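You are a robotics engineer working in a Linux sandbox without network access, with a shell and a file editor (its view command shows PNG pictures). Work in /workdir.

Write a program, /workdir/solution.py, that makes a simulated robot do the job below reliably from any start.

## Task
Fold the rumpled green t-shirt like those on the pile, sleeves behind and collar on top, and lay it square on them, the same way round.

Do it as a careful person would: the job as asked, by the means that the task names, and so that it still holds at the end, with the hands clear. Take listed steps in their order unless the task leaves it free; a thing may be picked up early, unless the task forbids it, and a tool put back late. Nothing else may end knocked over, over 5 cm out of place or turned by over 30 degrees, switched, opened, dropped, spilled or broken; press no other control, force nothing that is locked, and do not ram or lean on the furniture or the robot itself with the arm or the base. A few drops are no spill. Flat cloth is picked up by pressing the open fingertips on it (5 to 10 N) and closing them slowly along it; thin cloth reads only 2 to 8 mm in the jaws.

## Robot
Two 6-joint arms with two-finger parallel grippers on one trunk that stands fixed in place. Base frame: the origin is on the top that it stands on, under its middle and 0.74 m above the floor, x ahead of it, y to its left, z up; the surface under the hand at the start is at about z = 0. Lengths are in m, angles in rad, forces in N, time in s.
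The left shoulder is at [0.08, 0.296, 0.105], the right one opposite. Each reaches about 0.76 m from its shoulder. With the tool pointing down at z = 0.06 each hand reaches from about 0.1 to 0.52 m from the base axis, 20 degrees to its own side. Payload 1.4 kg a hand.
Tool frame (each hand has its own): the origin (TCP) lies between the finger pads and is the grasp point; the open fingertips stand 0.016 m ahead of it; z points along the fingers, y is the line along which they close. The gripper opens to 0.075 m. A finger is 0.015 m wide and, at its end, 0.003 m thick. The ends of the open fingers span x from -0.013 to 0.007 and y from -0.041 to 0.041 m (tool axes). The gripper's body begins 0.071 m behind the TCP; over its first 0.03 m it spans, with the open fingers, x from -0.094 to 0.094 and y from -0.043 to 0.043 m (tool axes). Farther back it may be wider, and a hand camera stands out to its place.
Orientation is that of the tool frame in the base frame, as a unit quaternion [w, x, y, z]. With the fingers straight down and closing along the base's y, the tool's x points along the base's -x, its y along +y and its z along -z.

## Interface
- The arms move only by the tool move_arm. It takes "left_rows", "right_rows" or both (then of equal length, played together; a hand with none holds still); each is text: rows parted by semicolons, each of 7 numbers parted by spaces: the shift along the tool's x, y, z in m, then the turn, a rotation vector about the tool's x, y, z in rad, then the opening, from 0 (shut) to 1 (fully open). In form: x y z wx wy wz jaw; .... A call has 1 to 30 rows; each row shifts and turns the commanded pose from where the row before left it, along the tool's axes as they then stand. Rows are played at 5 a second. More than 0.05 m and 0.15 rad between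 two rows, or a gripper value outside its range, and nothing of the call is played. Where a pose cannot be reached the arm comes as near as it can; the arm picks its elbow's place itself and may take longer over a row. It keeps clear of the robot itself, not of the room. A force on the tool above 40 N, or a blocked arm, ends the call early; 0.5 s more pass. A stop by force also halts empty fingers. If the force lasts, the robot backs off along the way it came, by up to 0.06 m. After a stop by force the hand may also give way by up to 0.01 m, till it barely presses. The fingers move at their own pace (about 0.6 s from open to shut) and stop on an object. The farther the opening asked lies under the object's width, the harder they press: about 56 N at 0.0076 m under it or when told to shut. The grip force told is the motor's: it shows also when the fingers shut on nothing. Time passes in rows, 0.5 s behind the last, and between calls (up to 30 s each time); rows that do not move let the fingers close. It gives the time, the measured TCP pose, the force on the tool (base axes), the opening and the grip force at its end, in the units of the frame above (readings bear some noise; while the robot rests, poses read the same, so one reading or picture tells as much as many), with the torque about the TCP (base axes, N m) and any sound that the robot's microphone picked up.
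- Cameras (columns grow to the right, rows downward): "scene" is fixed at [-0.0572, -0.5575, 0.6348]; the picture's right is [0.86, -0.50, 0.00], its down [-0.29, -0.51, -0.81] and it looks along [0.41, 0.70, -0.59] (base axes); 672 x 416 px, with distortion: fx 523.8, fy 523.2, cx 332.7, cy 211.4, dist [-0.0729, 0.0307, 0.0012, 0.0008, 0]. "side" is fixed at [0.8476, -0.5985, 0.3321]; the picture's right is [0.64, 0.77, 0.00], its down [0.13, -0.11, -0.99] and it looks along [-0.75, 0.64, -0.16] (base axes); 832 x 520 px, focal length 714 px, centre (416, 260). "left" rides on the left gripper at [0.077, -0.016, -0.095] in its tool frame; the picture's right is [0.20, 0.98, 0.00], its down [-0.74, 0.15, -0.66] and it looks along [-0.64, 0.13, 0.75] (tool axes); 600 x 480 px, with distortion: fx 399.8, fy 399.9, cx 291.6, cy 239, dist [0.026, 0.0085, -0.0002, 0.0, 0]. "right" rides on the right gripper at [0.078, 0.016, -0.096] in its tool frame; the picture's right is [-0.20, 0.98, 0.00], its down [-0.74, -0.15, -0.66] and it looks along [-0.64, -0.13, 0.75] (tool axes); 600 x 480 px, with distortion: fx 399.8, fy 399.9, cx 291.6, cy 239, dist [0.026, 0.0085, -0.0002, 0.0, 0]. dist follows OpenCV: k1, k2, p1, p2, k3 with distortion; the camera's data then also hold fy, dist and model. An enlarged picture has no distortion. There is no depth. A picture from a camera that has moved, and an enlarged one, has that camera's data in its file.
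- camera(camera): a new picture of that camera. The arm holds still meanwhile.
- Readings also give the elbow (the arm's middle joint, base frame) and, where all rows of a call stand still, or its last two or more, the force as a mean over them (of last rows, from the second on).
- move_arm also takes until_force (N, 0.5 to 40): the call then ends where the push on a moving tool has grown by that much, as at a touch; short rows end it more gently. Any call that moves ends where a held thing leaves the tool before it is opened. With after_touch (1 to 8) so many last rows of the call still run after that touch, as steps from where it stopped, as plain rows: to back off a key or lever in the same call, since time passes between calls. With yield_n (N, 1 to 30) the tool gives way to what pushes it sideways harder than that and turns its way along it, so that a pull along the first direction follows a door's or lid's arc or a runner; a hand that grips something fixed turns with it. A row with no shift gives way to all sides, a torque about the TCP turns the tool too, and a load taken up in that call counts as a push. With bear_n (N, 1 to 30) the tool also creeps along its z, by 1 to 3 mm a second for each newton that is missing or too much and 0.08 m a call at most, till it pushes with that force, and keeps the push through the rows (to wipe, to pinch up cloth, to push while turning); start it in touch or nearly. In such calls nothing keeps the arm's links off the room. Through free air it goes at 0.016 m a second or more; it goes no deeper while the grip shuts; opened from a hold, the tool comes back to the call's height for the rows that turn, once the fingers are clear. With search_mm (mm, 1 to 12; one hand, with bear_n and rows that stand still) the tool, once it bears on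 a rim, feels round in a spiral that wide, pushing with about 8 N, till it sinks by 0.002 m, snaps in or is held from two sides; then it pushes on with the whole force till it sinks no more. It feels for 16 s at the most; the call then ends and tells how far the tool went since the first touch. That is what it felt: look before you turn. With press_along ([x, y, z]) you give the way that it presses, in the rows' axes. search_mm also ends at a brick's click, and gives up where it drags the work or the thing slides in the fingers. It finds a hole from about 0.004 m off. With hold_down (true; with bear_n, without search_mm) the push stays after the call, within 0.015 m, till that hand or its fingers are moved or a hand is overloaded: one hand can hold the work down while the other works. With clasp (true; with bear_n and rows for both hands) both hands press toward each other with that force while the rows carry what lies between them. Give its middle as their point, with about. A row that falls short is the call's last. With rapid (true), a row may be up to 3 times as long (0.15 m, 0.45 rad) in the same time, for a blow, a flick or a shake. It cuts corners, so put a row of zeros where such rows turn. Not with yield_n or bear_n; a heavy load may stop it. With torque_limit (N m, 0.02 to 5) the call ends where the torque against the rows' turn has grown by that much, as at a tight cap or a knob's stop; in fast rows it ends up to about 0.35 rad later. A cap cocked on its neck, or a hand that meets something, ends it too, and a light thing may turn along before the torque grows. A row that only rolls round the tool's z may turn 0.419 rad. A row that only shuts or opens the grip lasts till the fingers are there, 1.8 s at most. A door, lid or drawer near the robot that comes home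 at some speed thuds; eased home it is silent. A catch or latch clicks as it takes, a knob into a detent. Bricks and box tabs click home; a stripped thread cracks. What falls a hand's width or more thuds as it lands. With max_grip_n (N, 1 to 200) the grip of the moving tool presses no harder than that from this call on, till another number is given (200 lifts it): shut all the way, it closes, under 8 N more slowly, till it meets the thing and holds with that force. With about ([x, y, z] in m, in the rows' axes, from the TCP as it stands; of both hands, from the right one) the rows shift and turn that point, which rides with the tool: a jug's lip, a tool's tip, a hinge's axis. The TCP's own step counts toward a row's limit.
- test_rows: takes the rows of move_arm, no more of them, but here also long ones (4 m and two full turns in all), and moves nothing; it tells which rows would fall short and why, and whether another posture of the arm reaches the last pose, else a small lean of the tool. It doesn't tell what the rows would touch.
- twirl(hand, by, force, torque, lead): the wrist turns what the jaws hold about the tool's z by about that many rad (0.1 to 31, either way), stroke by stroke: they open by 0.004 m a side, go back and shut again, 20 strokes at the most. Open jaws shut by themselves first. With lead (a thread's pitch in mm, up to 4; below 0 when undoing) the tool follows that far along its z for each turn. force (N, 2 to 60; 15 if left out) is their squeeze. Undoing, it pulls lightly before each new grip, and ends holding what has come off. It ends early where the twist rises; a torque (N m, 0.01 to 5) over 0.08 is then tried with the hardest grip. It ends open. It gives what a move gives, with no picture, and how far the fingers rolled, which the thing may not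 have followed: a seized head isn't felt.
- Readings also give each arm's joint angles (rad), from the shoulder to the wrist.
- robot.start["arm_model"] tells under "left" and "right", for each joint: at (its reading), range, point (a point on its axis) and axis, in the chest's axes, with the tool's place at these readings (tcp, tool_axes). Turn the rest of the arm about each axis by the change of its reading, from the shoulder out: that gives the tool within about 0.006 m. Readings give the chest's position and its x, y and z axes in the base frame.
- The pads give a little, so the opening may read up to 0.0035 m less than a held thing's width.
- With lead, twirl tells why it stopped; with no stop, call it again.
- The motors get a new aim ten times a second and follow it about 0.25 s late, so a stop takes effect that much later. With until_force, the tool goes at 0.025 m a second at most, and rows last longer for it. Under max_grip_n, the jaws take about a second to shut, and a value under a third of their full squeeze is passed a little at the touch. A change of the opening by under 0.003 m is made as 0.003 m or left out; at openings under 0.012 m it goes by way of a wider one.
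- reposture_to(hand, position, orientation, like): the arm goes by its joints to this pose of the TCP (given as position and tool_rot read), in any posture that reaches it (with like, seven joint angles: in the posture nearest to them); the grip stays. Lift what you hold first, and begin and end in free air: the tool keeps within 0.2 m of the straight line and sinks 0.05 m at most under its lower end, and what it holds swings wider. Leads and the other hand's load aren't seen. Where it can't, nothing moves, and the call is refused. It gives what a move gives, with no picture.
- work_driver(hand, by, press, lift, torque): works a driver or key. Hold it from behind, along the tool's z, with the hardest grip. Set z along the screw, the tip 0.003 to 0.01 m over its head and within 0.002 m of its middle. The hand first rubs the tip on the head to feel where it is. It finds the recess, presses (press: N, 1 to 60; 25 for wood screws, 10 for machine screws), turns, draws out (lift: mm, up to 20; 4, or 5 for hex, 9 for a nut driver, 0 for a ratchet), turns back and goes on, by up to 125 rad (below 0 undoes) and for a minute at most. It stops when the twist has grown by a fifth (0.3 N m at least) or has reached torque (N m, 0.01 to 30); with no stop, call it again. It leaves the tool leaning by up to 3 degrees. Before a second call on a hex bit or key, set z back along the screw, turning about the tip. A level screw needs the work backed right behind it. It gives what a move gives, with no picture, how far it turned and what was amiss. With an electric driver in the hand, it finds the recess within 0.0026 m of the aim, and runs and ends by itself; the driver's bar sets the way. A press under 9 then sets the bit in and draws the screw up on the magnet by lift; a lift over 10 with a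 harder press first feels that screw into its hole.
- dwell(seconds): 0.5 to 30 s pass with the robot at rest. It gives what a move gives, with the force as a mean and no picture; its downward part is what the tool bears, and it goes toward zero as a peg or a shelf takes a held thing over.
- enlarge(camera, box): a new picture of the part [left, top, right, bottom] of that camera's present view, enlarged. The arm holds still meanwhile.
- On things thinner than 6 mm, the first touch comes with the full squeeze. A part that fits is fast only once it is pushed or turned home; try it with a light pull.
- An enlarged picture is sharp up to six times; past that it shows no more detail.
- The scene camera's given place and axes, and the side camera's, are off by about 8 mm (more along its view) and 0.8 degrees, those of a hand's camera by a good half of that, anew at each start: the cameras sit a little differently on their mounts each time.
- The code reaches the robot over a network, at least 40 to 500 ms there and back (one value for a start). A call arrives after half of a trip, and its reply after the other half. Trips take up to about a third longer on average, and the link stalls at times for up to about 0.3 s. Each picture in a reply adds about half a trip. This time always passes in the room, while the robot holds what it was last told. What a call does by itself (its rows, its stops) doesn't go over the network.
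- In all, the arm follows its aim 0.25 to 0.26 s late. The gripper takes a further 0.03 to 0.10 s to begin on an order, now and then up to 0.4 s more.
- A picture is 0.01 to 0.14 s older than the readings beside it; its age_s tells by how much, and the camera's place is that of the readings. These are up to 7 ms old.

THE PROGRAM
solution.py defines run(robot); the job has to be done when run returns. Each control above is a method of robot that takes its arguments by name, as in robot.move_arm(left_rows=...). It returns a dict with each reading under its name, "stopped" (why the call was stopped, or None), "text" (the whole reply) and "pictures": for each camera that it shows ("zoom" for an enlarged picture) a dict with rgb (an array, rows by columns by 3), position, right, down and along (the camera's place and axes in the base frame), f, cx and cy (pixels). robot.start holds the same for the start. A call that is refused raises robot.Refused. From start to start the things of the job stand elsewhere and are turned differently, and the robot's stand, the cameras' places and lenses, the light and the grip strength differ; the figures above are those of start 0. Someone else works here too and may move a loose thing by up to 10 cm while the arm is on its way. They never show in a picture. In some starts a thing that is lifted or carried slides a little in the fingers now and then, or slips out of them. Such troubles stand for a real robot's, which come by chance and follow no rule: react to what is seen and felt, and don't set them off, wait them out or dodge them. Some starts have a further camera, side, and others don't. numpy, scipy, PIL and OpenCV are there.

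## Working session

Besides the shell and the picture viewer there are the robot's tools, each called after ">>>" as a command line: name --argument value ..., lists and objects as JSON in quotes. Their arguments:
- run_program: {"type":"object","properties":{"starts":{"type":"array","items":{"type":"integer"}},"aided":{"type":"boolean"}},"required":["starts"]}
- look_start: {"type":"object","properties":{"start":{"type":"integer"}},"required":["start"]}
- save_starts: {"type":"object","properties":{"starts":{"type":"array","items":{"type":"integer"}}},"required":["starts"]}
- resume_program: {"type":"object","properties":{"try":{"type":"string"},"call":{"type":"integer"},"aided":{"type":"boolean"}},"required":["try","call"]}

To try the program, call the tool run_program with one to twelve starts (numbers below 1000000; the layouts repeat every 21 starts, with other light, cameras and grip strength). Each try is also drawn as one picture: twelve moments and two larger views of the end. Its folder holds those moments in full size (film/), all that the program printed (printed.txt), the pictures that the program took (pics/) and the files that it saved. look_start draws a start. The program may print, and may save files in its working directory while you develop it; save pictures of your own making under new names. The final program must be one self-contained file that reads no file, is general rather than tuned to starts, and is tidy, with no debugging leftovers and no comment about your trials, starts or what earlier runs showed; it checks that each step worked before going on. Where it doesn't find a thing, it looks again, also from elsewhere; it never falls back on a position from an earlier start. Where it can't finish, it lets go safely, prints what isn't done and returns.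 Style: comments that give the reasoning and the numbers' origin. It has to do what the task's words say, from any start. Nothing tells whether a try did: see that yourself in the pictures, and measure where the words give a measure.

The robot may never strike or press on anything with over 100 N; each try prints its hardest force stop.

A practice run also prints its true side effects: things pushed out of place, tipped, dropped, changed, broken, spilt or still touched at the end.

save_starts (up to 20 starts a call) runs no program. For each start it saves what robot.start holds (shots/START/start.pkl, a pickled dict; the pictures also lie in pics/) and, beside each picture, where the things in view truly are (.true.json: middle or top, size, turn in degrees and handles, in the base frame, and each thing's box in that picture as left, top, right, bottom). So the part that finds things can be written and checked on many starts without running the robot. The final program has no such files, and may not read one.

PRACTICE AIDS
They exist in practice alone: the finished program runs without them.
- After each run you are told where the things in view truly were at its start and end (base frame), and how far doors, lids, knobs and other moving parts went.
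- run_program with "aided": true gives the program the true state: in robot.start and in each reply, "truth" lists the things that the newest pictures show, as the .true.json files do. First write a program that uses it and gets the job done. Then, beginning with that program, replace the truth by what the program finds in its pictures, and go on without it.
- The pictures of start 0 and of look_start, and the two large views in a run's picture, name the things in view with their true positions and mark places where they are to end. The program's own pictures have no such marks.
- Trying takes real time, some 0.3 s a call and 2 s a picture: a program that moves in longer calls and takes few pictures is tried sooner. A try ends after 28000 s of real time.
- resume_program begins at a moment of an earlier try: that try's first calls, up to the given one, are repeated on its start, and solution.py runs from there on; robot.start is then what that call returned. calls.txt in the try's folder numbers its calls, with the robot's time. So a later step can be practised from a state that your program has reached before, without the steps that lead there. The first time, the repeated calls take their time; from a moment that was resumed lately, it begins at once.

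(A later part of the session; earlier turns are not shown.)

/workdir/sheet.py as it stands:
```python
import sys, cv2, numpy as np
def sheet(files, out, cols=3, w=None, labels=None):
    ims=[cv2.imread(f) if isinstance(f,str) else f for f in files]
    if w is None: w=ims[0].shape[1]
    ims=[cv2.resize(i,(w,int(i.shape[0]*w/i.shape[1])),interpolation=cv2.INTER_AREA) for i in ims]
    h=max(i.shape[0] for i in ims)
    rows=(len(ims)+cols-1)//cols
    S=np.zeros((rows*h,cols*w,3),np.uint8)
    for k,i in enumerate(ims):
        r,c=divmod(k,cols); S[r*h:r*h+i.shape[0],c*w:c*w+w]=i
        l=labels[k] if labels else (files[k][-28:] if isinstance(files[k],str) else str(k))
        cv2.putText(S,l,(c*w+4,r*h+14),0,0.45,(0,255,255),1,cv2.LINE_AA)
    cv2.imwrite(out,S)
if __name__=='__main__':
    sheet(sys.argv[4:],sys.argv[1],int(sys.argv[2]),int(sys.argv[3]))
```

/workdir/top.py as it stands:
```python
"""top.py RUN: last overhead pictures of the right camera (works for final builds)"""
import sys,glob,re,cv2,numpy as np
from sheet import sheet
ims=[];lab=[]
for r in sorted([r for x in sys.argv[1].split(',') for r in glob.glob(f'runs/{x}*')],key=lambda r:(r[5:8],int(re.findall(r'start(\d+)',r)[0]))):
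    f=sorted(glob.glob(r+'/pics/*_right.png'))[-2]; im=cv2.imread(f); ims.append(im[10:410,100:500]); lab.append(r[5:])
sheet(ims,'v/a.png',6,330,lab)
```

```bash
cd /workdir && sed -n 1,660p solution.py
```

```text
"""Fold the rumpled t-shirt and lay it square on the pile.

1. The hand cameras survey the table; matching their views also calibrates the soft arms.
2. Both hands hang the shirt by its shoulders and lay it out smooth, face up.
3. They lift it across its middle and lay it down halved, the hem's half underneath.
4. The pile stands out of the left hand's reach, so the right hand slides it nearer.
5. Both hands lay the shirt on it in a Z, sides and sleeves underneath, and one pats it down.
6. The right hand pushes the pile back to where it stood.

Lengths are in metres; headings, leans and tilts in degrees; joint angles in radians.
"""
import re
from contextlib import suppress
from itertools import product

import cv2
import numpy as np
from scipy import ndimage
from scipy.spatial import cKDTree
from scipy.spatial.transform import Rotation

HANDS = ("left", "right")
SIDE = {"left": 1, "right": -1}
UP = np.array([0.0, 0.0, 1.0])
TIP = 0.016        # the fingertips stand this far ahead of the TCP
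FULL_GAP = 0.075   # the gripper's whole opening


class Trouble(Exception):
    """A step did not work out."""


# ---------------------------------------------------------------- geometry

def vec(*numbers):
    return np.array(numbers, float)


def turn(rotvec):
    return cv2.Rodrigues(np.array(rotvec, float))[0]


def rotvec(matrix):
    return Rotation.from_matrix(matrix).as_rotvec()


def along(degrees):
    """The level unit vector with this heading."""
    return vec(np.cos(np.radians(degrees)), np.sin(np.radians(degrees)), 0)


def heading(v):
    return np.degrees(np.arctan2(v[1], v[0]))


def wrap(degrees):
    return (degrees + 180) % 360 - 180


def tilted(axes, tilt, toward):
    """A hand's axes with its fingertips tilted toward a heading."""
    return turn(np.radians(tilt) * along(toward - 90)) @ axes


def tool(yaw, lean=0.0):
    """Fingers down and closing across the heading `yaw`; their tips lean toward that heading."""
    return tilted(turn(np.radians(yaw) * UP) @ np.diag([-1.0, 1.0, -1.0]), lean, yaw)


def wrist_of(reach, z, lean):
    """Seen from the side, where the wrist lies from the shoulder, as outward + 1j * upward."""
    # The shoulder is 0.02 m out and 0.105 m up. Unleaned, the fingertips hang 0.257 m under the
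    # wrist and 0.044 m nearer in.
    return reach - 0.02 + 1j * (z - 0.105) + complex(0.044, 0.257) * np.exp(1j * lean)


class Arm:
    """One arm's kinematics, from the model that the robot gives."""

    MOVING = [0, 1, 3, 4, 5, 6]   # the third of the seven readings belongs to no joint

    def __init__(self, model, chest):
        self.rest = np.array(model["at"])[self.MOVING]
        self.points = np.array(model["point"])[self.MOVING] + chest
        axes = np.array(model["axis"])[self.MOVING]
        self.axes = axes / np.linalg.norm(axes, axis=1, keepdims=True)
        self.tcp = np.array(model["tcp"]) + chest
        self.tool_axes = Rotation.from_matrix(np.array(model["tool_axes"]).T).as_matrix()
        # The margin keeps a trailing or sagging arm off its joints' ends.
        self.low, self.high = (np.array(model["range"])[self.MOVING] + [0.06, -0.06]).T
        # The elbow is straight at 0.24 rad; near there the arm stalls and misreads forces.
        self.low[2] = 0.62
        self.foot = self.points[0] * [1, 1, 0]
        self.offset = np.zeros(6)   # true joint angles less the readings
        self.mount = np.zeros(6)    # the camera's true turn and shift on its mount
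        self.in_picture = self.cast = None   # the gripper's pixels and the camera's colour cast

    def chain(self, q):
        """The tool's place and axes, and each joint's place and axis."""
        rot, shift, points, axes = np.eye(3), np.zeros(3), [], []
        for point, axis, angle in zip(self.points, self.axes, q - self.rest):
            points.append(rot @ point + shift)
            axes.append(rot @ axis)
            step = turn(axis * angle)
            shift = rot @ (point - step @ point) + shift
            rot = rot @ step
        return rot @ self.tcp + shift, rot @ self.tool_axes, np.array(points), np.array(axes)

    def pose(self, q):
        return self.chain(q)[:2]

    def within_reach(self, tip, axes):
        """The axes, leaned outward as far as a high or far place demands."""
        out = (tip - self.foot) * [1, 1, 0]
        reach = np.linalg.norm(out)
        lean = np.arctan2(axes[:, 2] @ out / reach, -axes[2, 2])
        for need in np.arange(lean, max(lean, np.pi / 2) + 0.005, 0.01):
            wrist = wrist_of(reach, tip[2], need)   # two links of 0.26 m have to get it there
            if abs(wrist) < 0.49 and np.angle(wrist) - np.arccos(abs(wrist) / 0.52) < need + 0.07:
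                break
        return turn((need - lean) * np.cross(out / reach, UP)) @ axes

    def reaches(self, tip, axes):
        return np.allclose(self.within_reach(tip, axes), axes)

    def cramped(self, tip, axes):
        """Whether the camera, which stands 0.1 m out from the hand, comes near the arm's foot."""
        return np.linalg.norm((tip + axes @ vec(0.1, 0, -0.12) - self.foot)[:2]) < 0.135

    def level(self, tip, yaw, lean):
        """A pose with both fingertips equally high: it leans only about their closing line."""
        outward = np.sign(along(yaw) @ (tip - self.foot))
        for more in range(50):
            axes = tool(yaw, lean + outward * more)
            if self.reaches(tip, axes):
                break
        return tip, axes

    def solve(self, tip, axes, q):
        """True joint angles for the fingertips' pose, from the guess q; the lean gives way."""
        axes = self.within_reach(tip, axes)
        place = tip - TIP * axes[:, 2]
        weight = 0.02   # m per rad: the place counts far more than the lean
        low, high = self.low + self.offset, self.high + self.offset
        q = np.clip(q, low, high)
        for _ in range(40):
            p, rot, points, hinges = self.chain(q)
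            error = np.r_[place - p, weight * rotvec(axes @ rot.T)]
            jacobian = np.r_[np.cross(hinges, p - points).T, weight * hinges.T]
            free = np.ones(6, bool)
            for _ in range(3):
                j = jacobian * free
                step = np.linalg.solve(j.T @ j + 2e-5 * np.eye(6), j.T @ error)
                stuck = ((q <= low) & (step < 0)) | ((q >= high) & (step > 0))
                if not stuck.any():
                    break
                free &= ~stuck
            size = np.abs(step).max()
            q = np.clip(q + step * 0.3 / max(size, 0.3), low, high)
            if size < 1e-3:
                break
        return q


# ---------------------------------------------------------------- moving

def raised(poses, by):
    return {h: (tip + by * UP, axes) for h, (tip, axes) in poses.items()}


class Hands:
    """Moves the fingertips in true coordinates, through the robot's relative rows."""

    def __init__(self, robot):
        self.robot, self.now = robot, robot.start
        chest = np.array(self.now["chest position"])
        self.arms = {h: Arm(self.now["arm_model"][h], chest) for h in HANDS}
        # Rows count along the commanded axes, so these are tracked; the commanded place is
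        # taken from the reading at each call, which cancels the soft joints' sag.
        self.aimed = {h: self.read_pose(h)[1] for h in HANDS}
        self.jaw = {h: 1.0 for h in HANDS}

    def readings(self, hand):
        return np.array(self.now[hand + "_joint angles"])[Arm.MOVING]

    def joints(self, hand):
        return self.readings(hand) + self.arms[hand].offset

    def read_pose(self, hand):
        w, x, y, z = self.now[hand + "_tool_rot"]
        return np.array(self.now[hand + "_position"]), Rotation.from_quat([x, y, z, w]).as_matrix()

    def pose(self, hand):
        """The fingertips' true place and the tool's true axes."""
        place, axes = self.arms[hand].pose(self.joints(hand))
        return place + TIP * axes[:, 2], axes

    def gap(self, hand):
        return self.now[hand + "_finger_gap"]

    def call(self, rows, **options):
        """One call of move_arm; a stop leaves the command where the tool is."""
        for h in rows:
            options[h + "_rows"] = ";".join(" ".join(f"{x:.5f}" for x in row) for row in rows[h])
        try:
            self.now = self.robot.move_arm(**options)
            amiss = self.now["stopped"]
            if any(float(x) > 0.02 for x in re.findall(r"short by ([0-9.]+) m", self.now["text"])):
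                amiss = amiss or "a pose is out of reach"
        except self.robot.Refused as refusal:
            amiss = f"a move was refused: {refusal}"
        if amiss:
            self.aimed.update({h: self.read_pose(h)[1] for h in rows})
            raise Trouble(amiss)

    def play(self, paths, **options):
        """Play equally long lists of true joint angles, in rows of under 0.05 m and 0.15 rad."""
        last = {h: (self.read_pose(h)[0], self.aimed[h]) for h in paths}
        rows = {h: [] for h in paths}
        for step in zip(*paths.values()):
            goal = {h: self.arms[h].pose(q - self.arms[h].offset) for h, q in zip(paths, step)}
            shift = {h: goal[h][0] - last[h][0] for h in paths}
            swing = {h: rotvec(last[h][1].T @ goal[h][1]) for h in paths}
            parts = 1 + int(max(max(np.linalg.norm(shift[h]) / 0.049,
                                    np.linalg.norm(swing[h]) / 0.148) for h in paths))
            for h in paths:
                rows[h] += [[*(shift[h] @ last[h][1] @ turn(swing[h] * k / parts) / parts),
                             *(swing[h] / parts), self.jaw[h]] for k in range(parts)]
            last = goal
        self.aimed.update({h: last[h][1] for h in paths})
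        for first in range(0, len(next(iter(rows.values()))), 30):
            self.call({h: rows[h][first:first + 30] for h in rows}, **options)

    def move(self, *waypoints, pace=0.04, **options):
        """Straight lines through waypoints {hand: (fingertips, axes)}, pace metres a row."""
        last = {h: self.pose(h) for h in waypoints[0]}
        paths = {h: [self.joints(h)] for h in last}
        for goal in waypoints:
            swing = {h: rotvec(last[h][1].T @ goal[h][1]) for h in last}
            steps = 1 + int(max(max(np.linalg.norm(goal[h][0] - last[h][0]) / pace,
                                    np.linalg.norm(swing[h]) / 0.13) for h in last))
            for share in np.arange(1, steps + 1) / steps:
                for h in last:
                    axes = last[h][1] @ turn(swing[h] * share)
                    tip = last[h][0] + (goal[h][0] - last[h][0]) * share
                    paths[h].append(self.arms[h].solve(tip, axes, paths[h][-1]))
            last = goal
        self.play({h: path[1:] for h, path in paths.items()}, **options)

    def swing(self, goals):
        """Go to true joint angles {hand: q} by the joints, which never meets a joint's end."""
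        steps = 1
        for h, q in goals.items():
            poses = [self.arms[h].pose(a) for a in np.linspace(self.joints(h), q, 9)]
            steps = max([steps] + [8 * max(np.linalg.norm(a[0] - b[0]) / 0.046,
                                           np.linalg.norm(rotvec(a[1].T @ b[1])) / 0.14)
                                   for a, b in zip(poses, poses[1:])])
        self.play({h: np.linspace(self.joints(h), q, int(steps) + 2)[1:] for h, q in goals.items()})

    def swing_to(self, goals):
        """Go to poses {hand: (fingertips, axes)} by the joints."""
        self.swing({h: self.arms[h].solve(tip, axes, self.guess(h, tip, axes))
                    for h, (tip, axes) in goals.items()})

    def guess(self, hand, tip, axes):
        """Of a few plain postures that face the place, the one whose tool is turned most alike."""
        arm = self.arms[hand]
        postures = [vec(0, 0, 1.6, 1.3, 1.57, roll) for roll in (-1.6, -0.8, 0, 0.8, 1.6)]
        for q in postures:
            q[0] = np.radians(heading(tip - arm.foot)) * arm.axes[0, 2]
        return min(postures, key=lambda q: np.linalg.norm(rotvec(arm.pose(q)[1].T @ axes)))

    def settle(self, goals):
        """Friction leaves the tool some millimetres short: add what is missing, twice at most."""
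        for _ in range(2):
            if all(np.linalg.norm(self.pose(h)[0] - tip) < 0.003 for h, (tip, _) in goals.items()):
                return
            self.move(goals)

    def rise(self, hands, by):
        self.move(raised({h: self.pose(h) for h in hands}, by))

    def stand(self, hands, rows=1, **options):
        self.call({h: [[0, 0, 0, 0, 0, 0, self.jaw[h]]] * rows for h in hands}, **options)

    def set_jaws(self, hands, gap):
        """The jaws go to this gap in the next move."""
        self.jaw.update({h: gap / FULL_GAP for h in hands})

    def bearing(self, hand, force):
        """The options of move_arm that keep the hand pressing straight down."""
        return {"bear_n": force, "press_along": [float(x) for x in -UP @ self.aimed[hand]]}

    def press(self, hand, z, force):
        """Creep down from just above the level z until the fingertips bear on what lies there."""
        for _ in range(9):
            before = self.pose(hand)[0][2]
            self.stand([hand], 4, **self.bearing(hand, force))
            tip = self.pose(hand)[0]
            if tip[2] < z - 0.02:
                break
            if before - 0.002 < tip[2] < z + 0.02:
                return tip
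        raise Trouble("the fingers did not come to rest where they should")

    def picture(self, hand):
        return self.readings(hand), self.robot.camera(camera=hand)["pictures"][hand]

    def view(self, hand):
        return View(self.arms[hand], *self.picture(hand))


# ---------------------------------------------------------------- seeing

CLOTH_Z = 0.003   # the outline of two flat layers of cloth lies about this high
# Without the camera's cast, the cloth's tint is 0.08 to 0.14 and the table's about -0.055.
GREEN, PINK = 0.05, -0.018


def tint_of(rgb):
    """Green less red as a share of all light: shadows and exposure do not change it."""
    smooth = cv2.GaussianBlur(rgb.astype(np.float32), (0, 0), 0.8)
    return (smooth[..., 1] - smooth[..., 0]) / (smooth.sum(2) + 20)


def own_hand(pictures):
    """The open gripper in a hand's pictures: its pixels, and its tint.

    It is what stays dark and not green. Since it is grey, its tint is the camera's colour cast.
    """
    levels = np.array([cv2.GaussianBlur(picture["rgb"].max(2), (0, 0), 1) for picture in pictures])
    tints = np.array([tint_of(picture["rgb"]) for picture in pictures])
    dark = levels < 0.62 * np.percentile(levels, 80, axis=(1, 2), keepdims=True)
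    cast = np.median(tints[:, dark.all(0)])
    mostly = (dark & (tints - cast < GREEN)).mean(0) > 0.7
    parts = ndimage.label(ndimage.binary_opening(mostly))[0]
    return ndimage.binary_fill_holes(np.isin(parts, parts[-1][parts[-1] > 0])), cast


class View:
    """A hand camera's picture, sorted into green cloth, its pale print, bare table and the rest."""
< truncated lines 342-368 >
...      rows, cols = (a[::4] for a in np.nonzero(edge))
        blur = cv2.GaussianBlur(self.cloth.astype(np.float32), (0, 0), 3)
        inward = np.stack([g[rows, cols] for g in np.gradient(blur)[::-1]], 1)
        inward /= np.linalg.norm(inward, axis=1, keepdims=True) + 1e-9
        pixels = np.c_[cols, rows].astype(float)
        self.edge_rays = self.rays(pixels)
        self.tangent_rays = self.rays(pixels + inward[:, ::-1] * [1, -1])

    def fingertip_miss(self, mount):
        """How many pixels the two fingertips are seen from where this mount would show them."""
        tips = vec([0.007, -0.039, TIP], [0.007, 0.039, TIP]) - self.place_on_tool
        rows, cols = np.nonzero(self.arm.in_picture)
        seen = []
        for u, v in self._pixels(tips @ self.axes_on_tool):
            near = np.hypot(cols - u, rows - v) < 60
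            top = near & (rows < rows[near].min() + 4)
            seen.append([cols[top].mean(), rows[top].min()])
        shown = self._pixels((tips - mount[3:]) @ turn(mount[:3]) @ self.axes_on_tool)
        return (shown - seen).ravel()

    def _pixels(self, seen):
        depth = np.maximum(seen[..., 2], 1e-3)
        x, y = seen[..., 0] / depth, seen[..., 1] / depth
        k1, k2, p1, p2, k3 = self.dist
        r2 = np.minimum(x * x + y * y, 2.0)
        scale = 1 + r2 * (k1 + r2 * (k2 + r2 * k3))
        x, y = (x * scale + 2 * p1 * x * y + p2 * (r2 + 2 * x * x),
                y * scale + p1 * (r2 + 2 * y * y) + 2 * p2 * x * y)
        return np.stack([x, y], -1) * np.diag(self.lens)[:2] + self.lens[:2, 2]

    def rays(self, pixels):
        if len(pixels) == 0:
            return np.zeros((0, 3))
        flat = cv2.undistortPoints(pixels[:, None], self.lens, self.dist)[:, 0]
        return np.c_[flat, np.ones(len(flat))]

    def camera(self):
        """The camera's true place and axes, as well as they are known."""
        p, rot = self.arm.pose(self.readings + self.arm.offset)
        p, rot = p + self.play[3:], turn(self.play[:3]) @ rot
        return (p + rot @ (self.place_on_tool + self.arm.mount[3:]),
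                rot @ turn(self.arm.mount[:3]) @ self.axes_on_tool)

    def project(self, points):
        place, axes = self.camera()
        return self._pixels((points - place) @ axes)

    def outline(self, z=CLOTH_Z):
        """The cloth's edge cast on the level z: points and their unit normals."""
        place, axes = self.camera()
        cast = []
        for rays in (self.edge_rays, self.tangent_rays):
            way = rays @ axes.T
            cast.append(place + way * (z - place[2]) / np.minimum(way[:, 2:], -1e-3))
        normals = np.cross(cast[1] - cast[0], UP)
        return cast[0], normals / (np.linalg.norm(normals, axis=1, keepdims=True) + 1e-12)


def pair_up(points, normals, others, other_normals, reach):
    """Indices of outline points that lie within reach of each other and face the same way."""
    if len(points) == 0 or len(others) == 0:
        return np.zeros(0, int), np.zeros(0, int)
    tree = cKDTree(np.c_[others, reach * other_normals])
    distance, nearest = tree.query(np.c_[points, reach * normals])
    near = np.flatnonzero(distance < reach)
    return near, nearest[near]


def calibrate(views):
    """Find the joints' offsets and the cameras' mounts that make all views' outlines agree.

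    Returns for each view the share of its outline that other views confirm within 4 mm.
    """
    arms = list(dict.fromkeys(view.arm for view in views))
    first_play = 12 * len(arms)
    # What to expect: joints 2 degrees off, mounts 0.5 degrees and 3 mm, as the robot's
    # description has it; a posture's own slack is a fraction of that.
    spread = np.r_[np.tile([0.04] * 6 + [0.008] * 3 + [0.004] * 3, len(arms)),
                   np.tile([0.008] * 3 + [0.002] * 3, len(views))]
    x = np.zeros(len(spread))
    for reach in np.r_[np.geomspace(0.08, 0.004, 14), 0.004, 0.004]:
        for i, arm in enumerate(arms):
            arm.offset, arm.mount = x[12 * i:12 * i + 6], x[12 * i + 6:12 * i + 12]
        outlines, slopes = [], []
        prior = np.diag(spread ** -2)
        for k, view in enumerate(views):
            own = slice(first_play + 6 * k, first_play + 6 * k + 6)
            view.play = x[own]
            tcp, rot, joints, hinges = view.arm.chain(view.readings + view.arm.offset)
            place = view.camera()[0]
            # How the camera turns and shifts with each unknown.
            motion = np.zeros((6, len(x)))
            i = 12 * arms.index(view.arm)
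            motion[:, i:i + 6] = np.r_[hinges.T, np.cross(hinges, place - joints).T]
            motion[:3, i + 6:i + 9] = motion[3:, i + 9:i + 12] = rot
            motion[:, own] = np.eye(6)
            motion[3:, own][:, :3] = np.cross(np.eye(3), place - tcp).T
            # The fingertips themselves are only some millimetres off.
            tip = np.zeros((3, len(x)))
            tip[:, i:i + 6] = np.cross(hinges, tcp - joints).T
            prior += tip.T @ tip / (0.008 ** 2 * len(views))
            points, normals = view.outline()
            ray = points - place
            # A ray's foot slides along the ray to stay on the table.
            felt = normals - UP * ((normals * ray).sum(1) / ray[:, 2])[:, None]
            outlines.append((points, normals))
            slopes.append(np.c_[np.cross(ray, felt), felt] @ motion)
        normal, gradient = prior, prior @ x
        for i, arm in enumerate(arms):
            view = next(view for view in views if view.arm is arm)
            miss = view.fingertip_miss(arm.mount)
            slope = np.zeros((4, len(x)))
            for k, nudge in enumerate(1e-4 * np.eye(6)):
                slope[:, 12 * i + 6 + k] = (view.fingertip_miss(arm.mount + nudge) - miss) / 1e-4
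            normal += slope.T @ slope / 2 ** 2   # a tip is found to 2 pixels
            gradient += slope.T @ miss / 2 ** 2
        confirmed = [np.zeros(len(points), bool) for points, _ in outlines]
        for a, b in zip(*np.triu_indices(len(views), 1)):
            i, j = pair_up(*outlines[a], *outlines[b], reach)
            miss = ((outlines[a][0][i] - outlines[b][0][j]) * outlines[b][1][j]).sum(1)
            # Neighbouring points err alike, so each counts for little.
            weight = 0.3 / len(views) / ((reach / 4) ** 2 + miss ** 2)
            slope = slopes[a][i] - slopes[b][j]
            normal += slope.T @ (slope * weight[:, None])
            gradient += slope.T @ (miss * weight)
            confirmed[a][i] = confirmed[b][j] = True
        x = x - np.linalg.solve(normal, gradient)
    return np.array([c.mean() if len(c) else 0.0 for c in confirmed])


# ---------------------------------------------------------------- mapping

CELL = 0.002                                  # the map's grain
MAP_X, MAP_Y = (-0.06, 0.80), (-0.72, 0.52)   # all that the arms reach


class Map:
    """Views merged on the level z, as seen from straight above."""

    def __init__(self, views, z=CLOTH_Z):
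        x, y = np.meshgrid(np.arange(*MAP_X, CELL), np.arange(*MAP_Y, CELL), indexing="ij")
        self.points = np.stack([x, y, np.full_like(x, z)], -1)
        cloth, table = np.zeros((2, *x.shape), bool)
        pale = np.zeros(x.shape)
        for view in views:
            pixels = view.project(self.points).astype(np.float32)
            layers = np.dstack([view.cloth, view.table, view.clear, view.pale]).astype(np.float32)
            layers = cv2.remap(layers, pixels, None, cv2.INTER_LINEAR)
            cloth |= layers[..., 0] > 0.5
            table |= layers[..., 1] > 0.5
            # The steepest view of a spot shows best whether it is printed on.
            ray = self.points - view.camera()[0]
            weight = (layers[..., 2] > 0.5) * (ray[..., 2] ** 2 / (ray ** 2).sum(-1)) ** 8
            pale += weight * (layers[..., 3] - 0.4)
        self.table, self.pale = table, pale > 0
        # What stands up hides the table behind it from one view, but not from another.
        self.cloth = ndimage.binary_fill_holes(ndimage.binary_opening(cloth & ~table, iterations=2))

    def pieces(self):
        """The masks of the pieces of cloth over 100 cm2, the largest first."""
        labels = ndimage.label(self.cloth)[0]
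        masks = [labels == k for k in 1 + np.argsort(-np.bincount(labels.ravel())[1:])[:4]]
        masks = [mask for mask in masks if mask.sum() * CELL ** 2 > 0.01]
        if not masks:
            raise Trouble("no cloth is in sight")
        return masks

    def middle(self, mask):
        return self.points[mask].mean(0)

    def print_on(self, mask):
        """The points of the white print on a piece of cloth, whose blurred rim is left out."""
        return self.points[ndimage.binary_erosion(mask, iterations=4) & self.pale]

    def outline(self, mask):
        """The points of the mask's outline, anticlockwise, one every CELL."""
        found = cv2.findContours(mask.astype(np.uint8), cv2.RETR_EXTERNAL, cv2.CHAIN_APPROX_NONE)
        cols, rows = max(found[0], key=len)[:, 0].T
        line = ndimage.gaussian_filter1d(self.points[rows, cols, :2], 1.5, axis=0, mode="wrap")
        line = line @ [1, 1j]
        if (np.conj(line) * np.roll(line, -1)).imag.sum() < 0:
            line = line[::-1]
        line = evenly(np.r_[line, line[0]])
        return np.c_[line.real, line.imag, np.zeros(len(line))]

    def differs(self, newer, point):
        """Whether a newer map shows the cloth's edge elsewhere within 0.09 m of the point."""
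        # Folds that stand up seem to shift between views, and most of all over the table.
        gone = newer.table & ndimage.binary_erosion(self.cloth, iterations=8)
        come = newer.cloth & ndimage.binary_erosion(self.table, iterations=18)
        near = np.linalg.norm(self.points - point, axis=-1) < 0.09
        return ((gone | come) & near).sum() * CELL ** 2 > 0.0008


def evenly(line):
    """A line of complex numbers, sampled once every CELL."""
    length = np.r_[0, np.cumsum(np.abs(np.diff(line)))]
    return np.interp(np.arange(0, length[-1], CELL), length, line)


class Frame:
    """A place and a heading on the table; frame(s, t) lies s ahead of it and t to its left."""

    def __init__(self, origin, yaw):
        self.origin, self.yaw = vec(origin[0], origin[1], 0), wrap(yaw)
        self.place = complex(origin[0], origin[1])

    def __call__(self, s, t=0.0, z=0.0):
        return self.origin + s * along(self.yaw) + t * along(self.yaw + 90) + z * UP

    def local(self, points):
        return (points - self.origin) @ turn(np.radians(self.yaw) * UP)

    def near(self, other, metres, degrees):
        return (np.linalg.norm(self.origin - other.origin) < metres
                and abs(wrap(self.yaw - other.yaw)) < degrees)


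def match(outline, corners, accept=lambda frame: True):
    """Where a stretch of the outline runs most like the line through corners [(s, t), ...].

    Returns the frame of those corners and the mean miss.
    """
    shape = evenly(np.array(corners) @ [1, 1j])
    line = outline @ [1, 1j, 0]
    stretches = line[(np.arange(len(line))[:, None] + np.arange(len(shape))) % len(line)]
    centred = stretches - stretches.mean(1, keepdims=True)
    spin = np.exp(1j * np.angle(centred @ np.conj(shape - shape.mean())))
    miss = np.abs(centred - spin[:, None] * (shape - shape.mean())).mean(1)
    for k in np.argsort(miss):
        origin = stretches[k].mean() - spin[k] * shape.mean()
        frame = Frame((origin.real, origin.imag), np.degrees(np.angle(spin[k])))
        if accept(frame):
            return frame, miss[k]
    return None, np.inf


# ---------------------------------------------------------------- the shirt and its pile

# The things' own measures. On the shirt, s runs toward the collar and t to the left of that.
HALF_WIDTH = 0.16                                          # of the shirt's body
LENGTH, PEAK_T = 0.432, 0.052                              # s and t of the collar's two peaks
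NECKLINE = 0.014                                           # the neck's edge is this much lower
PILE_LENGTH, PILE_WIDTH, PILE_TOP = 0.229, 0.189, 0.042
LEAST_PRINT = 250                                          # map cells: a fifth of the print
# The outline from a collar peak along the shoulder and round the sleeve to the armpit.
SHOULDER = [(0, 0), (-0.009, 0.007), (-0.040, 0.0975), (-0.097, 0.203), (-0.186, 0.154),
            (-0.175, 0.118)]

# Where the shirt is hung by its shoulders. What hangs outside a grip curls and may be laid as a
# pleat, so the right hand takes the sleeve's seam; the left one has no room to go as far out.
GRIP_S, GRIP_T = 0.368, {"left": 0.132, "right": -0.153}

# Where the work is laid: in the strip that both hands reach, lengthwise, the collar to the left.
FLAT = Frame((0.275, -0.175), 78)     # the spread shirt's hem
HALVED = Frame((0.337, -0.035), 75)   # the halved shirt's fold
BENCH = Frame((0.385, -0.228), 79)    # the pile's middle while the shirt is laid on it


def reach(outline, t):
    """How far ahead an outline of points (s, t) reaches on the line t."""
    return outline[np.abs(outline[:, 1] - t) < 1.5 * CELL, 0].max(initial=0)


class Lay:
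    """How the shirt lies once it has been laid lengthwise, flat or halved.

    Its frame is at the middle of the straight end, the hem or the fold, and faces the collar;
    the collar's middle lies `neck` to the left, its peaks `length` ahead, the print at `chest`.
    """

    def __init__(self, scene):
        piece = scene.pieces()[0]
        outline, printed = scene.outline(piece), scene.print_on(piece)
        self.halved = np.ptp(FLAT.local(outline)[:, 0]) < 0.33
        sides = 0.03 if self.halved else 0.16   # how far the sides run before a sleeve hides them
        # The map's scale is only good to a few per cent, so a slightly wider body is tried too.
        fits = [match(outline, [(sides, t), (0, t), (0, -t), (sides, -t)],
                      lambda found: found.near(FLAT, 0.3, 25))
                for t in (HALF_WIDTH, HALF_WIDTH + 0.005)]
        frame, self.miss = min(fits, key=lambda fit: fit[1])
        if self.miss > 0.014 or len(printed) < LEAST_PRINT:
            raise Trouble("the shirt does not lie as it was laid")
        if self.halved:   # the fold's corners are rounded: its middle part tells the direction
            s, t, _ = frame.local(outline).T
            end = (s < 0.03) & (np.abs(t) < HALF_WIDTH - 0.03)
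            slope, ahead = np.polyfit(t[end], s[end], 1)
            frame = Frame(frame(ahead), frame.yaw - np.degrees(slope))
        self.frame, self.outline = frame, frame.local(outline)
        self.chest = frame.local(printed).mean(0)
        # The collar's peaks stand 0.012 m out of the edge 0.025 m to either side of them.
        necks = np.arange(-0.03, 0.031, 0.002)
        edge = np.array([[[reach(self.outline, neck + side * (PEAK_T + aside)) for side in (1, -1)]
```

```bash
cd /workdir; cat runs/058*/printed.txt; python top.py 058
```

```text
(no output)
```

View /workdir/v/a.png

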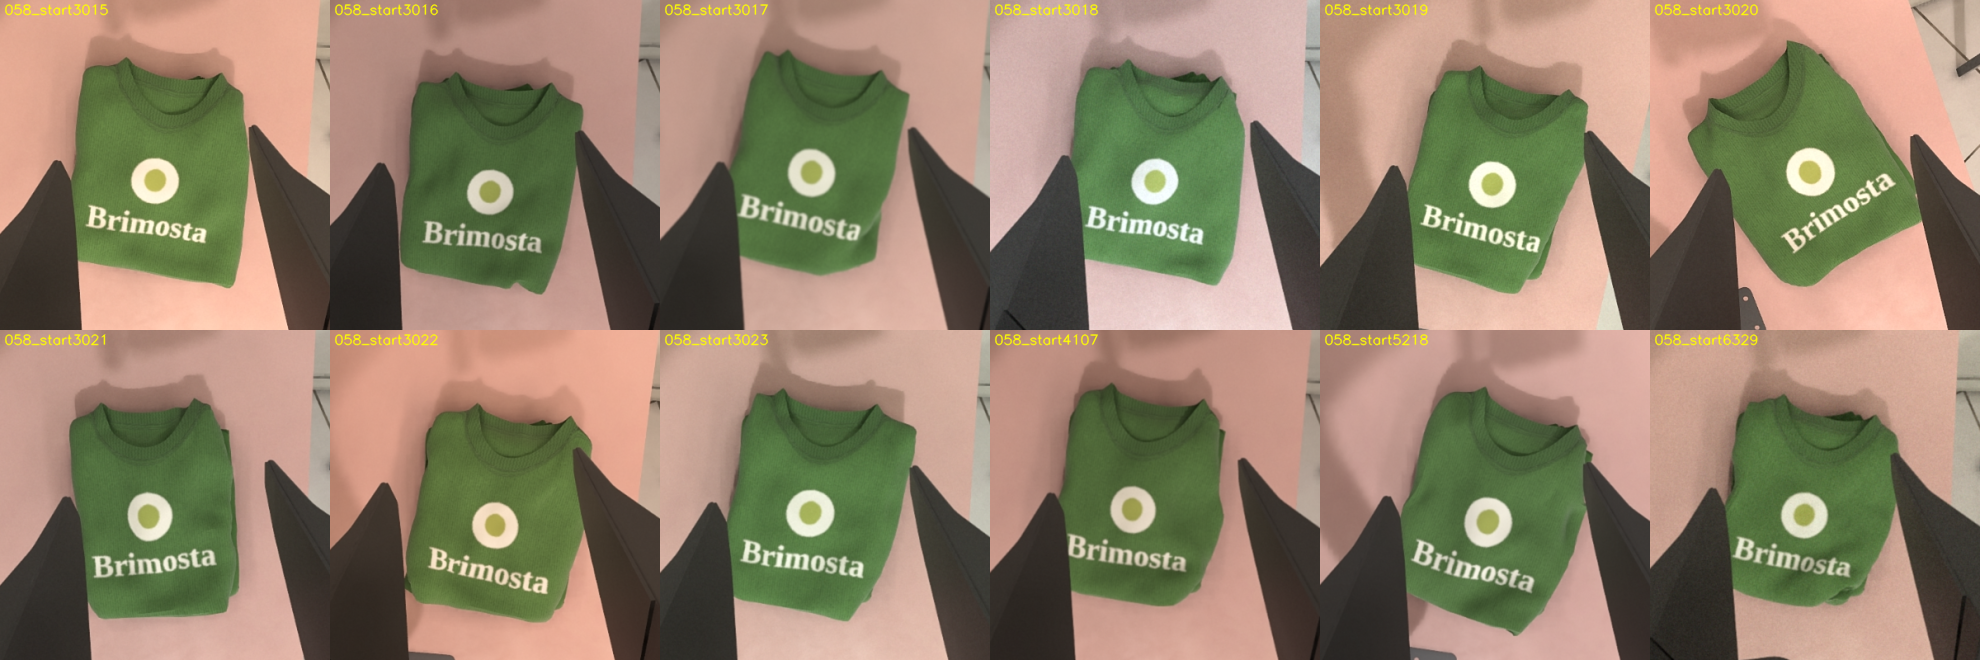

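```bash
cd /workdir && sed -n 660,1000p solution.py
```

```text
        edge = np.array([[[reach(self.outline, neck + side * (PEAK_T + aside)) for side in (1, -1)]
                          for aside in (-0.025, 0, 0.025)] for neck in necks]).mean(2)
        peaks = edge @ [-0.5, 1, -0.5]
        best = peaks.argmax()
        self.neck, self.length, self.peaks = necks[best], edge[best, 1], peaks[best]


def flat_fault(scene):
    """Under 1 if the shirt lies flat; a pleat shows as a narrow or crooked body."""
    try:
        lay = Lay(scene)
    except Trouble:
        return np.inf
    return np.inf if lay.halved else lay.miss / 0.008


def half_fault(scene):
    """Under 1 if it lies halved: fold straight, about the pile's length, collar over the hem."""
    try:
        lay = Lay(scene)
    except Trouble:
        return np.inf
    return max(lay.miss / 0.008, abs(lay.length - PILE_LENGTH) / 0.021, 2 - lay.peaks / 0.005)


def find_shoulders(scene):
    """Where to take the shirt: the points GRIP_S, GRIP_T on its two shoulders."""
    outline = scene.outline(scene.pieces()[0])
    points, misses = {}, []
    for h in HANDS:
        peak, miss = match(outline, [(s, SIDE[h] * t) for s, t in SHOULDER[::SIDE[h]]])
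        points[h] = peak(GRIP_S - LENGTH, GRIP_T[h] - SIDE[h] * PEAK_T)
        misses.append(miss)
    span = np.linalg.norm(points["left"] - points["right"])
    if max(misses) < 0.004 and 0.16 < span < 0.31:
        return points
    # Once the shirt has been laid its sleeves are drawn in, but the print shows its middle line.
    printed = scene.print_on(scene.pieces()[0])
    if len(printed) < LEAST_PRINT:
        raise Trouble("the shirt's shoulders cannot be made out")
    chest = Frame(printed.mean(0), FLAT.yaw)
    # The grips lie 0.02 m inside the edge; more than 0.1 m from the print, that would be the hem's.
    return {h: chest(min(reach(chest.local(outline), GRIP_T[h]) - 0.02, 0.1), GRIP_T[h])
            for h in HANDS}


def find_rectangle(outline, near_yaw=None):
    """The frame and size of a roughly rectangular outline, by the middle parts of its sides."""
    centre, size, angle = cv2.minAreaRect(outline[:, :2].astype(np.float32))
    frame = Frame(centre, angle + 90 * (size[1] > size[0]) if near_yaw is None else near_yaw)
    for _ in range(4):
        distances, slopes = [], []
        for side in range(4):
            out, across, _ = Frame(frame.origin, frame.yaw + 90 * side).local(outline).T
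            middle = (out > 0) & (np.abs(across) < 0.6 * np.abs(across).max())
            slope, distance = np.polyfit(across[middle], out[middle], 1)
            distances.append(distance)
            slopes.append(slope)
        ahead, left, behind, right = distances
        frame = Frame(frame((ahead - behind) / 2, (left - right) / 2),
                      wrap(frame.yaw - np.degrees(np.arctan(np.mean(slopes)))))
    return frame, ahead + behind, left + right


# ---------------------------------------------------------------- planning pushes

WALL, EDGE = 0.395, -0.195  # from the pile's own place: the wall ahead, the table's edge aside
RUN_UP = 0.04               # a push begins this far behind the pile
# Degrees of turn in a metre of pushing, at the most; the long edges give the longer lever.
CURVE = {-90: 320, 90: 320, 0: 180, 180: 110}
# How far behind the middle, as seen from above, the fingers meet the pile: about half its width or
# length, but the shirt's upper fold bulges to the left and hides that side.
BEHIND = {-90: 0.086, 90: 0.093, 0: 0.117, 180: 0.114}


def unit(degrees):
    return np.exp(1j * np.radians(degrees))


class Push:
    """A push on one edge of the pile, `facing` degrees from the way that its collar points.

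    The fingers are too slippery to push askew: the pile goes square to that edge while it turns.
    Places are complex numbers here, and places and yaws may be whole arrays.
    """

    def __init__(self, facing, camera_first, length, curve):
        self.facing, self.length, self.curve = facing, length, curve * CURVE[facing]
        # The fingers are upright on the camera's side and slope on the other. To push with that
        # one the hand leans back as far as the camera, which then nears the table, allows; the
        # fingertips' leading corner then stands 0.012 m ahead and as much higher.
        self.roll, self.lean = (180, 5) if camera_first else (0, 36)
        ahead, self.clearance = (0.002, 0.005) if camera_first else (0.012, 0.003)
        # Off the middle, the push turns the pile. Both fingers, 0.04 m from the hand's middle,
        # stay 0.02 m inside its corners.
        # On a short edge that lever is small, and the hand has to be turned a little ahead.
        breadth, lead = (PILE_LENGTH, 1) if facing % 180 else (PILE_WIDTH, 5)
        aside = np.clip(1.4 * curve, -1, 1)
        self.contact = complex(-BEHIND[facing] - ahead, -aside * (breadth / 2 - 0.06))
        self.roll += aside * lead
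        # Each push brings errors of its own, and more so a long one, or one with the slope.
        self.effort = 1 + length / 0.2 + 0.2 * (not camera_first)

    def moved(self, place, yaw, far):
        """The pile's place and yaw once it has gone this far."""
        spin = self.curve * max(far, 0)
        return place + far * np.sinc(spin / 360) * unit(yaw + self.facing + spin / 2), yaw + spin

    def way(self, place, yaw, step):
        """The fingertips' place and the hand's yaw, step by step from the start of the run-up."""
        for far in np.linspace(-RUN_UP, self.length, 2 + int((RUN_UP + self.length) / step)):
            middle, facing = self.moved(place, yaw, far)
            facing = facing + self.facing
            yield middle + self.contact * unit(facing), facing + self.roll


def pushes(lengths, curves):
    return [Push(*kind) for kind in product(CURVE, (True, False), lengths, curves)]


class Route:
    """Chooses the pushes that bring the pile home, and keeps it clear of dead ends on the way.

    For a grid of places and yaws it works out how much effort is still to be expected from there.
    """

    GRAIN = vec(0.015, 0.015, 5)      # of x, y and yaw
    SCATTER = vec(0.009, 0.009, 3.5)  # of where a push leaves the pile
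    LOST = 30                         # counts for a pile that cannot be brought home

    def __init__(self, arm, home, start):
        self.foot, self.home, self.home_yaw = complex(*arm.foot[:2]), home.place, home.yaw
        ends = [(*frame.origin[:2], frame.yaw) for frame in (home, start)]
        self.corner, margin = np.min(ends, 0) - 7 * self.GRAIN, 8 * self.GRAIN
        x, y, yaw = np.ix_(*map(np.arange, self.corner, np.max(ends, 0) + margin, self.GRAIN))
        place, options = x + 1j * y, []
        for push in pushes((0.04, 0.06, 0.085, 0.115, 0.15, 0.2, 0.26), (-1, -0.5, 0, 0.5, 1)):
            able = self.able(push, place, yaw)
            options.append((push.effort, able, self.cells(push, place, yaw)[:, able]))
        left = self.miss(place, yaw)
        for _ in range(7):   # each round looks one push farther ahead
            self.expected = ndimage.gaussian_filter(left, self.SCATTER / self.GRAIN, mode="nearest")
            for effort, able, cells in options:
                left[able] = np.minimum(left[able], effort + self.read(cells))

    def miss(self, place, yaw):
        """What it counts to leave the pile here: 0.015 m or 10 degrees off equals one push."""
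        return np.minimum(np.abs((place - self.home) / 0.015) ** 2
                          + ((yaw - self.home_yaw) / 10) ** 2, self.LOST)

    def able(self, push, place, yaw):
        """Whether the arm can make this push, clear of itself, the wall and the table's edge."""
        fine, lean = True, np.radians(push.lean)
        for tip, facing in push.way(place, yaw, 0.07):
            out, ahead = tip - self.foot, unit(facing)
            reach, roll = np.abs(out), np.angle(ahead / out)
            # The camera stands out behind the hand, the fingers' slopes stand 0.094 m out ahead,
            # and the wrist's motor 0.125 m outward; the last two lie 0.09 and 0.19 m up the hand.
            camera = out - ahead * (0.1 * np.cos(lean) + 0.12 * np.sin(lean))
            parts = (tip + ahead * (0.094 - 0.09 * np.sin(lean)),
                     tip + 0.125 * out / reach - ahead * 0.19 * np.sin(lean))
            fine = (fine & (reach > 0.2) & (np.abs(camera) > 0.13) & (np.abs(roll) < 1.9)
                    & (np.abs(wrist_of(reach, 0, lean * np.cos(roll))) < 0.5)
                    & (((tip - self.home) / unit(self.home_yaw)).imag > EDGE + 0.02))
            for part in parts:
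                fine &= ((part - self.home) / unit(self.home_yaw)).real < WALL - 0.02
        return fine

    def cells(self, push, place, yaw):
        place, yaw = push.moved(place, yaw, push.length)
        state = np.stack(np.broadcast_arrays(place.real, place.imag, yaw), -1)
        return np.moveaxis((state - self.corner) / self.GRAIN, -1, 0)

    def read(self, cells):
        return ndimage.map_coordinates(self.expected, cells, order=1, cval=self.LOST)

    def next_push(self, pile):
        """The best push from where the pile lies; None if it is best left there."""
        best, least = None, self.miss(pile.place, pile.yaw)
        for push in pushes(np.arange(0.035, 0.27, 0.01), np.linspace(-1, 1, 11)):
            effort = push.effort + self.read(self.cells(push, pile.place, pile.yaw)[:, None])[0]
            if effort < least and self.able(push, pile.place, pile.yaw):
                best, least = push, effort
        return best


# ---------------------------------------------------------------- the job

# Postures, as joint angles; they serve both arms, whose joints are mirrored.
BACK = vec(0.3, -0.3, 1.7, 1.3, 1.57, 0.3)     # back and inward: a hand may start close to a wall
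PARK = vec(-0.3, -0.6, 1.6, 1.4, 1.4, 0.6)     # drawn back, out of the other hand's way and view
NEAR = vec(0.1, -0.8, 1.75, 1.44, 0.8, 1.9)    # these two show the arm's half of the table
FAR = vec(0.35, -0.1, 1.15, 1.44, 0.95, 1.9)
# A joint's offset shows only if the joint turns between views, so these differ in all joints.
SURVEY_POSTURES = [NEAR, vec(0.22, -0.4, 1.42, 1.44, 0.85, 1.95),
                   vec(0.8, -0.4, 1.76, 1.45, 1.2, 0.6), vec(1.2, 0.1, 1.25, 1.44, 2.3, -1.95)]
# These are like the poses that pinch: the left hand's fingertips, yaw and lean.
SURVEY_POSES = [((0.3, 0.17, 0.135), -90, 0), ((0.22, 0.05, 0.135), -10, 0),
                ((0.33, 0.1, 0.09), -100, 10)]

# A pinched layer is doubled and reads 0.0014 m in the jaws. The wider the pinch, the more cloth
# it gathers. These are the pinches' openings, and the least that they read with all layers in.
LEAST_HELD = 0.0012
NARROW = 0.03, 0.0016    # two layers at the shoulder's edge
MEDIUM = 0.045, 0.0022   # two layers in the shirt's middle, where the hold has to be deeper
WIDE = 0.055, 0.0039     # four layers

# The way that lays the hanging shirt out, as s, z, and the left hand's greatest yaw and its tilt.
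# The hem is trailed as it lands, and then the hands go down at 45 degrees, the way that hanging
# cloth lies down without sliding. The tilt holds the shoulder's edge up, which would be dragged
# under; the right hand, far out, leans that way already. The last 0.008 m draw the cloth taut.
LAY_PATH = [(-0.03, 0.41, -58, 0), (0.055, 0.342, -58, 0), (0.094, 0.30, -58, 0),
            (0.282, 0.109, 3, 28), (GRIP_S + 0.008, 0.015, 33, 28)]
# The cross fold lies this far below the print's middle: a little under half the shirt's length,
# so the collar's half covers the hem. The hem itself may lie curled and is no safe mark.
HALF_FOLD = 0.0755
# Its way, as s, z and the hands' tilt: up till both halves hang, then back and down as above.
HALF_PATH = [(0.10, 0.15, 15), (0.25, 0.22, 52), (0.20, 0.19, 48), (0.11, 0.135, 40),
             (0.008, 0.016, 28)]
# The side folds bulge by up to 0.01 m, so they are made that far inside the pile's edges.
SIDE_FOLD = 0.085
# Their way over the pile, as t, height and tilt: the right sleeve touches down and is laid out
# to the right; with the pile's width still hanging, the hands turn back and lay that over it.
SIDE_PATH = [(0.07, 0.35, 52), (0.07, 0.310, 50), (-0.072, 0.167, 35), (-0.012, 0.143, 30),
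             (0.037, 0.074, 35), (0.074, 0.022, 42)]


def overhead(arm, point):
    """The posture that holds the camera 0.4 m above a point, with a free view straight down."""
    # With these wrist angles the camera stands 0.128 m aside of the arm's plane and 0.34 m out,
    # and the 0.264 m upper arm tilts to carry it nearer or farther.
    out = (point - arm.foot)[:2]
    aside = np.arcsin(min(0.128 / np.linalg.norm(out), 0.8))
    tilt = np.arcsin(np.clip((np.linalg.norm(out) * np.cos(aside) - 0.34) / 0.264, -0.7, 0.6))
    swivel = np.radians(heading(out)) * arm.axes[0, 2] - aside
    return vec(swivel, tilt, 1.31 - tilt, 1.45, 1.15, 1.95)


class Job:
    def __init__(self, robot):
        self.hands = Hands(robot)
        self.arms = self.hands.arms
        self.home = self.pile = None   # where the pile belongs, and where it was last seen

    # ------------------------------------------------------------ looking

    def survey(self):
        """Look at the table from many postures, and calibrate the arms on the cloth's outline."""
        hands = self.hands
        hands.swing({h: BACK for h in HANDS})
        for _ in range(3):
            shots = {h: [] for h in HANDS}
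            hands.swing({h: PARK for h in HANDS})
            for h, arm in self.arms.items():
                for posture in SURVEY_POSTURES:
                    hands.swing({h: posture})
                    shots[h].append(hands.picture(h))
                for (x, y, z), yaw, lean in SURVEY_POSES:
                    yaw *= SIDE[h]
                    hands.swing_to({h: (vec(x, SIDE[h] * y, z), tool(yaw, lean))})
                    shots[h].append(hands.picture(h))
                hands.swing({h: PARK})
                arm.in_picture, arm.cast = own_hand([picture for _, picture in shots[h]])
            views = [View(self.arms[h], *shot) for h in HANDS for shot in shots[h]]
            confirmed = calibrate(views)
            # The views disagree if something was moved meanwhile.
            if np.percentile(confirmed, 15) > 0.45:
                return Map(views)
        raise Trouble("the cameras' views do not agree")

    def look(self):
        """A map of the table between the arms."""
        hands, views = self.hands, []
        hands.set_jaws(HANDS, FULL_GAP)
        for h, other in (HANDS[::-1], HANDS):
            for posture in (NEAR, FAR):
                hands.swing({h: posture, other: PARK})
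                views.append(hands.view(h))
        return Map(views)

    def look_down(self, point, z, fold=None):
        """The map from straight above the piece of cloth nearest to the point, and that piece.

        The halved shirt, which lies beyond the frame `fold`, is left out.
        """
        hands = self.hands
        hands.set_jaws(HANDS, FULL_GAP)
        for _ in range(3):
            views = []
            for aside in (-0.15, 0.15):   # each of the two shows what a finger hides in the other
                posture = overhead(self.arms["right"], point) + vec(0, 0, 0, 0, aside, 0)
                hands.swing({"right": posture, "left": PARK})
                views.append(hands.view("right"))
            scene = Map(views, z)
            if fold:   # cast on this higher level, its edge seems up to 0.025 m nearer
                scene.cloth &= fold.local(scene.points)[..., 0] < -0.025
            piece = min(scene.pieces(), key=lambda mask: np.linalg.norm(scene.middle(mask) - point))
            # Where the white lettering reaches an edge, it leaves a slot 0.02 m wide in the green.
            piece = ndimage.binary_fill_holes(ndimage.binary_closing(piece, iterations=10))
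            point, before = scene.middle(piece), point
            if np.linalg.norm((point - before)[:2]) < 0.03:
                break
        return scene, piece

    def find_pile(self, guesses, fold):
        """Find the bare pile: at the guesses, or else all round the right arm."""
        around = [self.arms["right"].foot + 0.38 * along(yaw) for yaw in (0, -35, -70)]
        for guess in guesses + around:
            try:
                scene, piece = self.look_down(guess, PILE_TOP - 0.004, fold)   # edges are rounded
            except Trouble:
                continue
            frame, length, width = find_rectangle(scene.outline(piece))
            printed = scene.print_on(piece)
            off_size = max(abs(length - PILE_LENGTH), abs(width - PILE_WIDTH))
            if off_size < 0.045 and len(printed) > LEAST_PRINT:
                # The print lies on the half away from the collar.
                yaw = wrap(frame.yaw + 180 * (frame.local(printed)[:, 0].mean() > 0))
                self.pile = Frame(frame.origin + NECKLINE / 2 * along(yaw), yaw)
                return
        raise Trouble("the pile cannot be found")

    def find_stack(self):
        """Find the pile with the shirt on it, turned about as expected; returns map and piece."""
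        guess = self.pile
        scene, piece = self.look_down(guess.origin, PILE_TOP + 0.008)
        frame, length, width = find_rectangle(scene.outline(piece), guess.yaw)
        self.pile = Frame(frame(NECKLINE / 2), frame.yaw)
        return scene, piece

    # ------------------------------------------------------------ handling cloth

    def pinch(self, scene, grips, opening, thickness, spare=None):
        """Pick up the cloth at grips {hand: (point, axes)}, where the map shows it.

        A hand that has less than the thickness tries again, at its spare grip if there are any;
        the third time, any hold will do. Returns the grips that hold.
        """
        hands = self.hands
        hands.swing_to(raised(grips, 0.10))
        if any(scene.differs(Map([hands.view(h)]), grips[h][0]) for h in HANDS):
```

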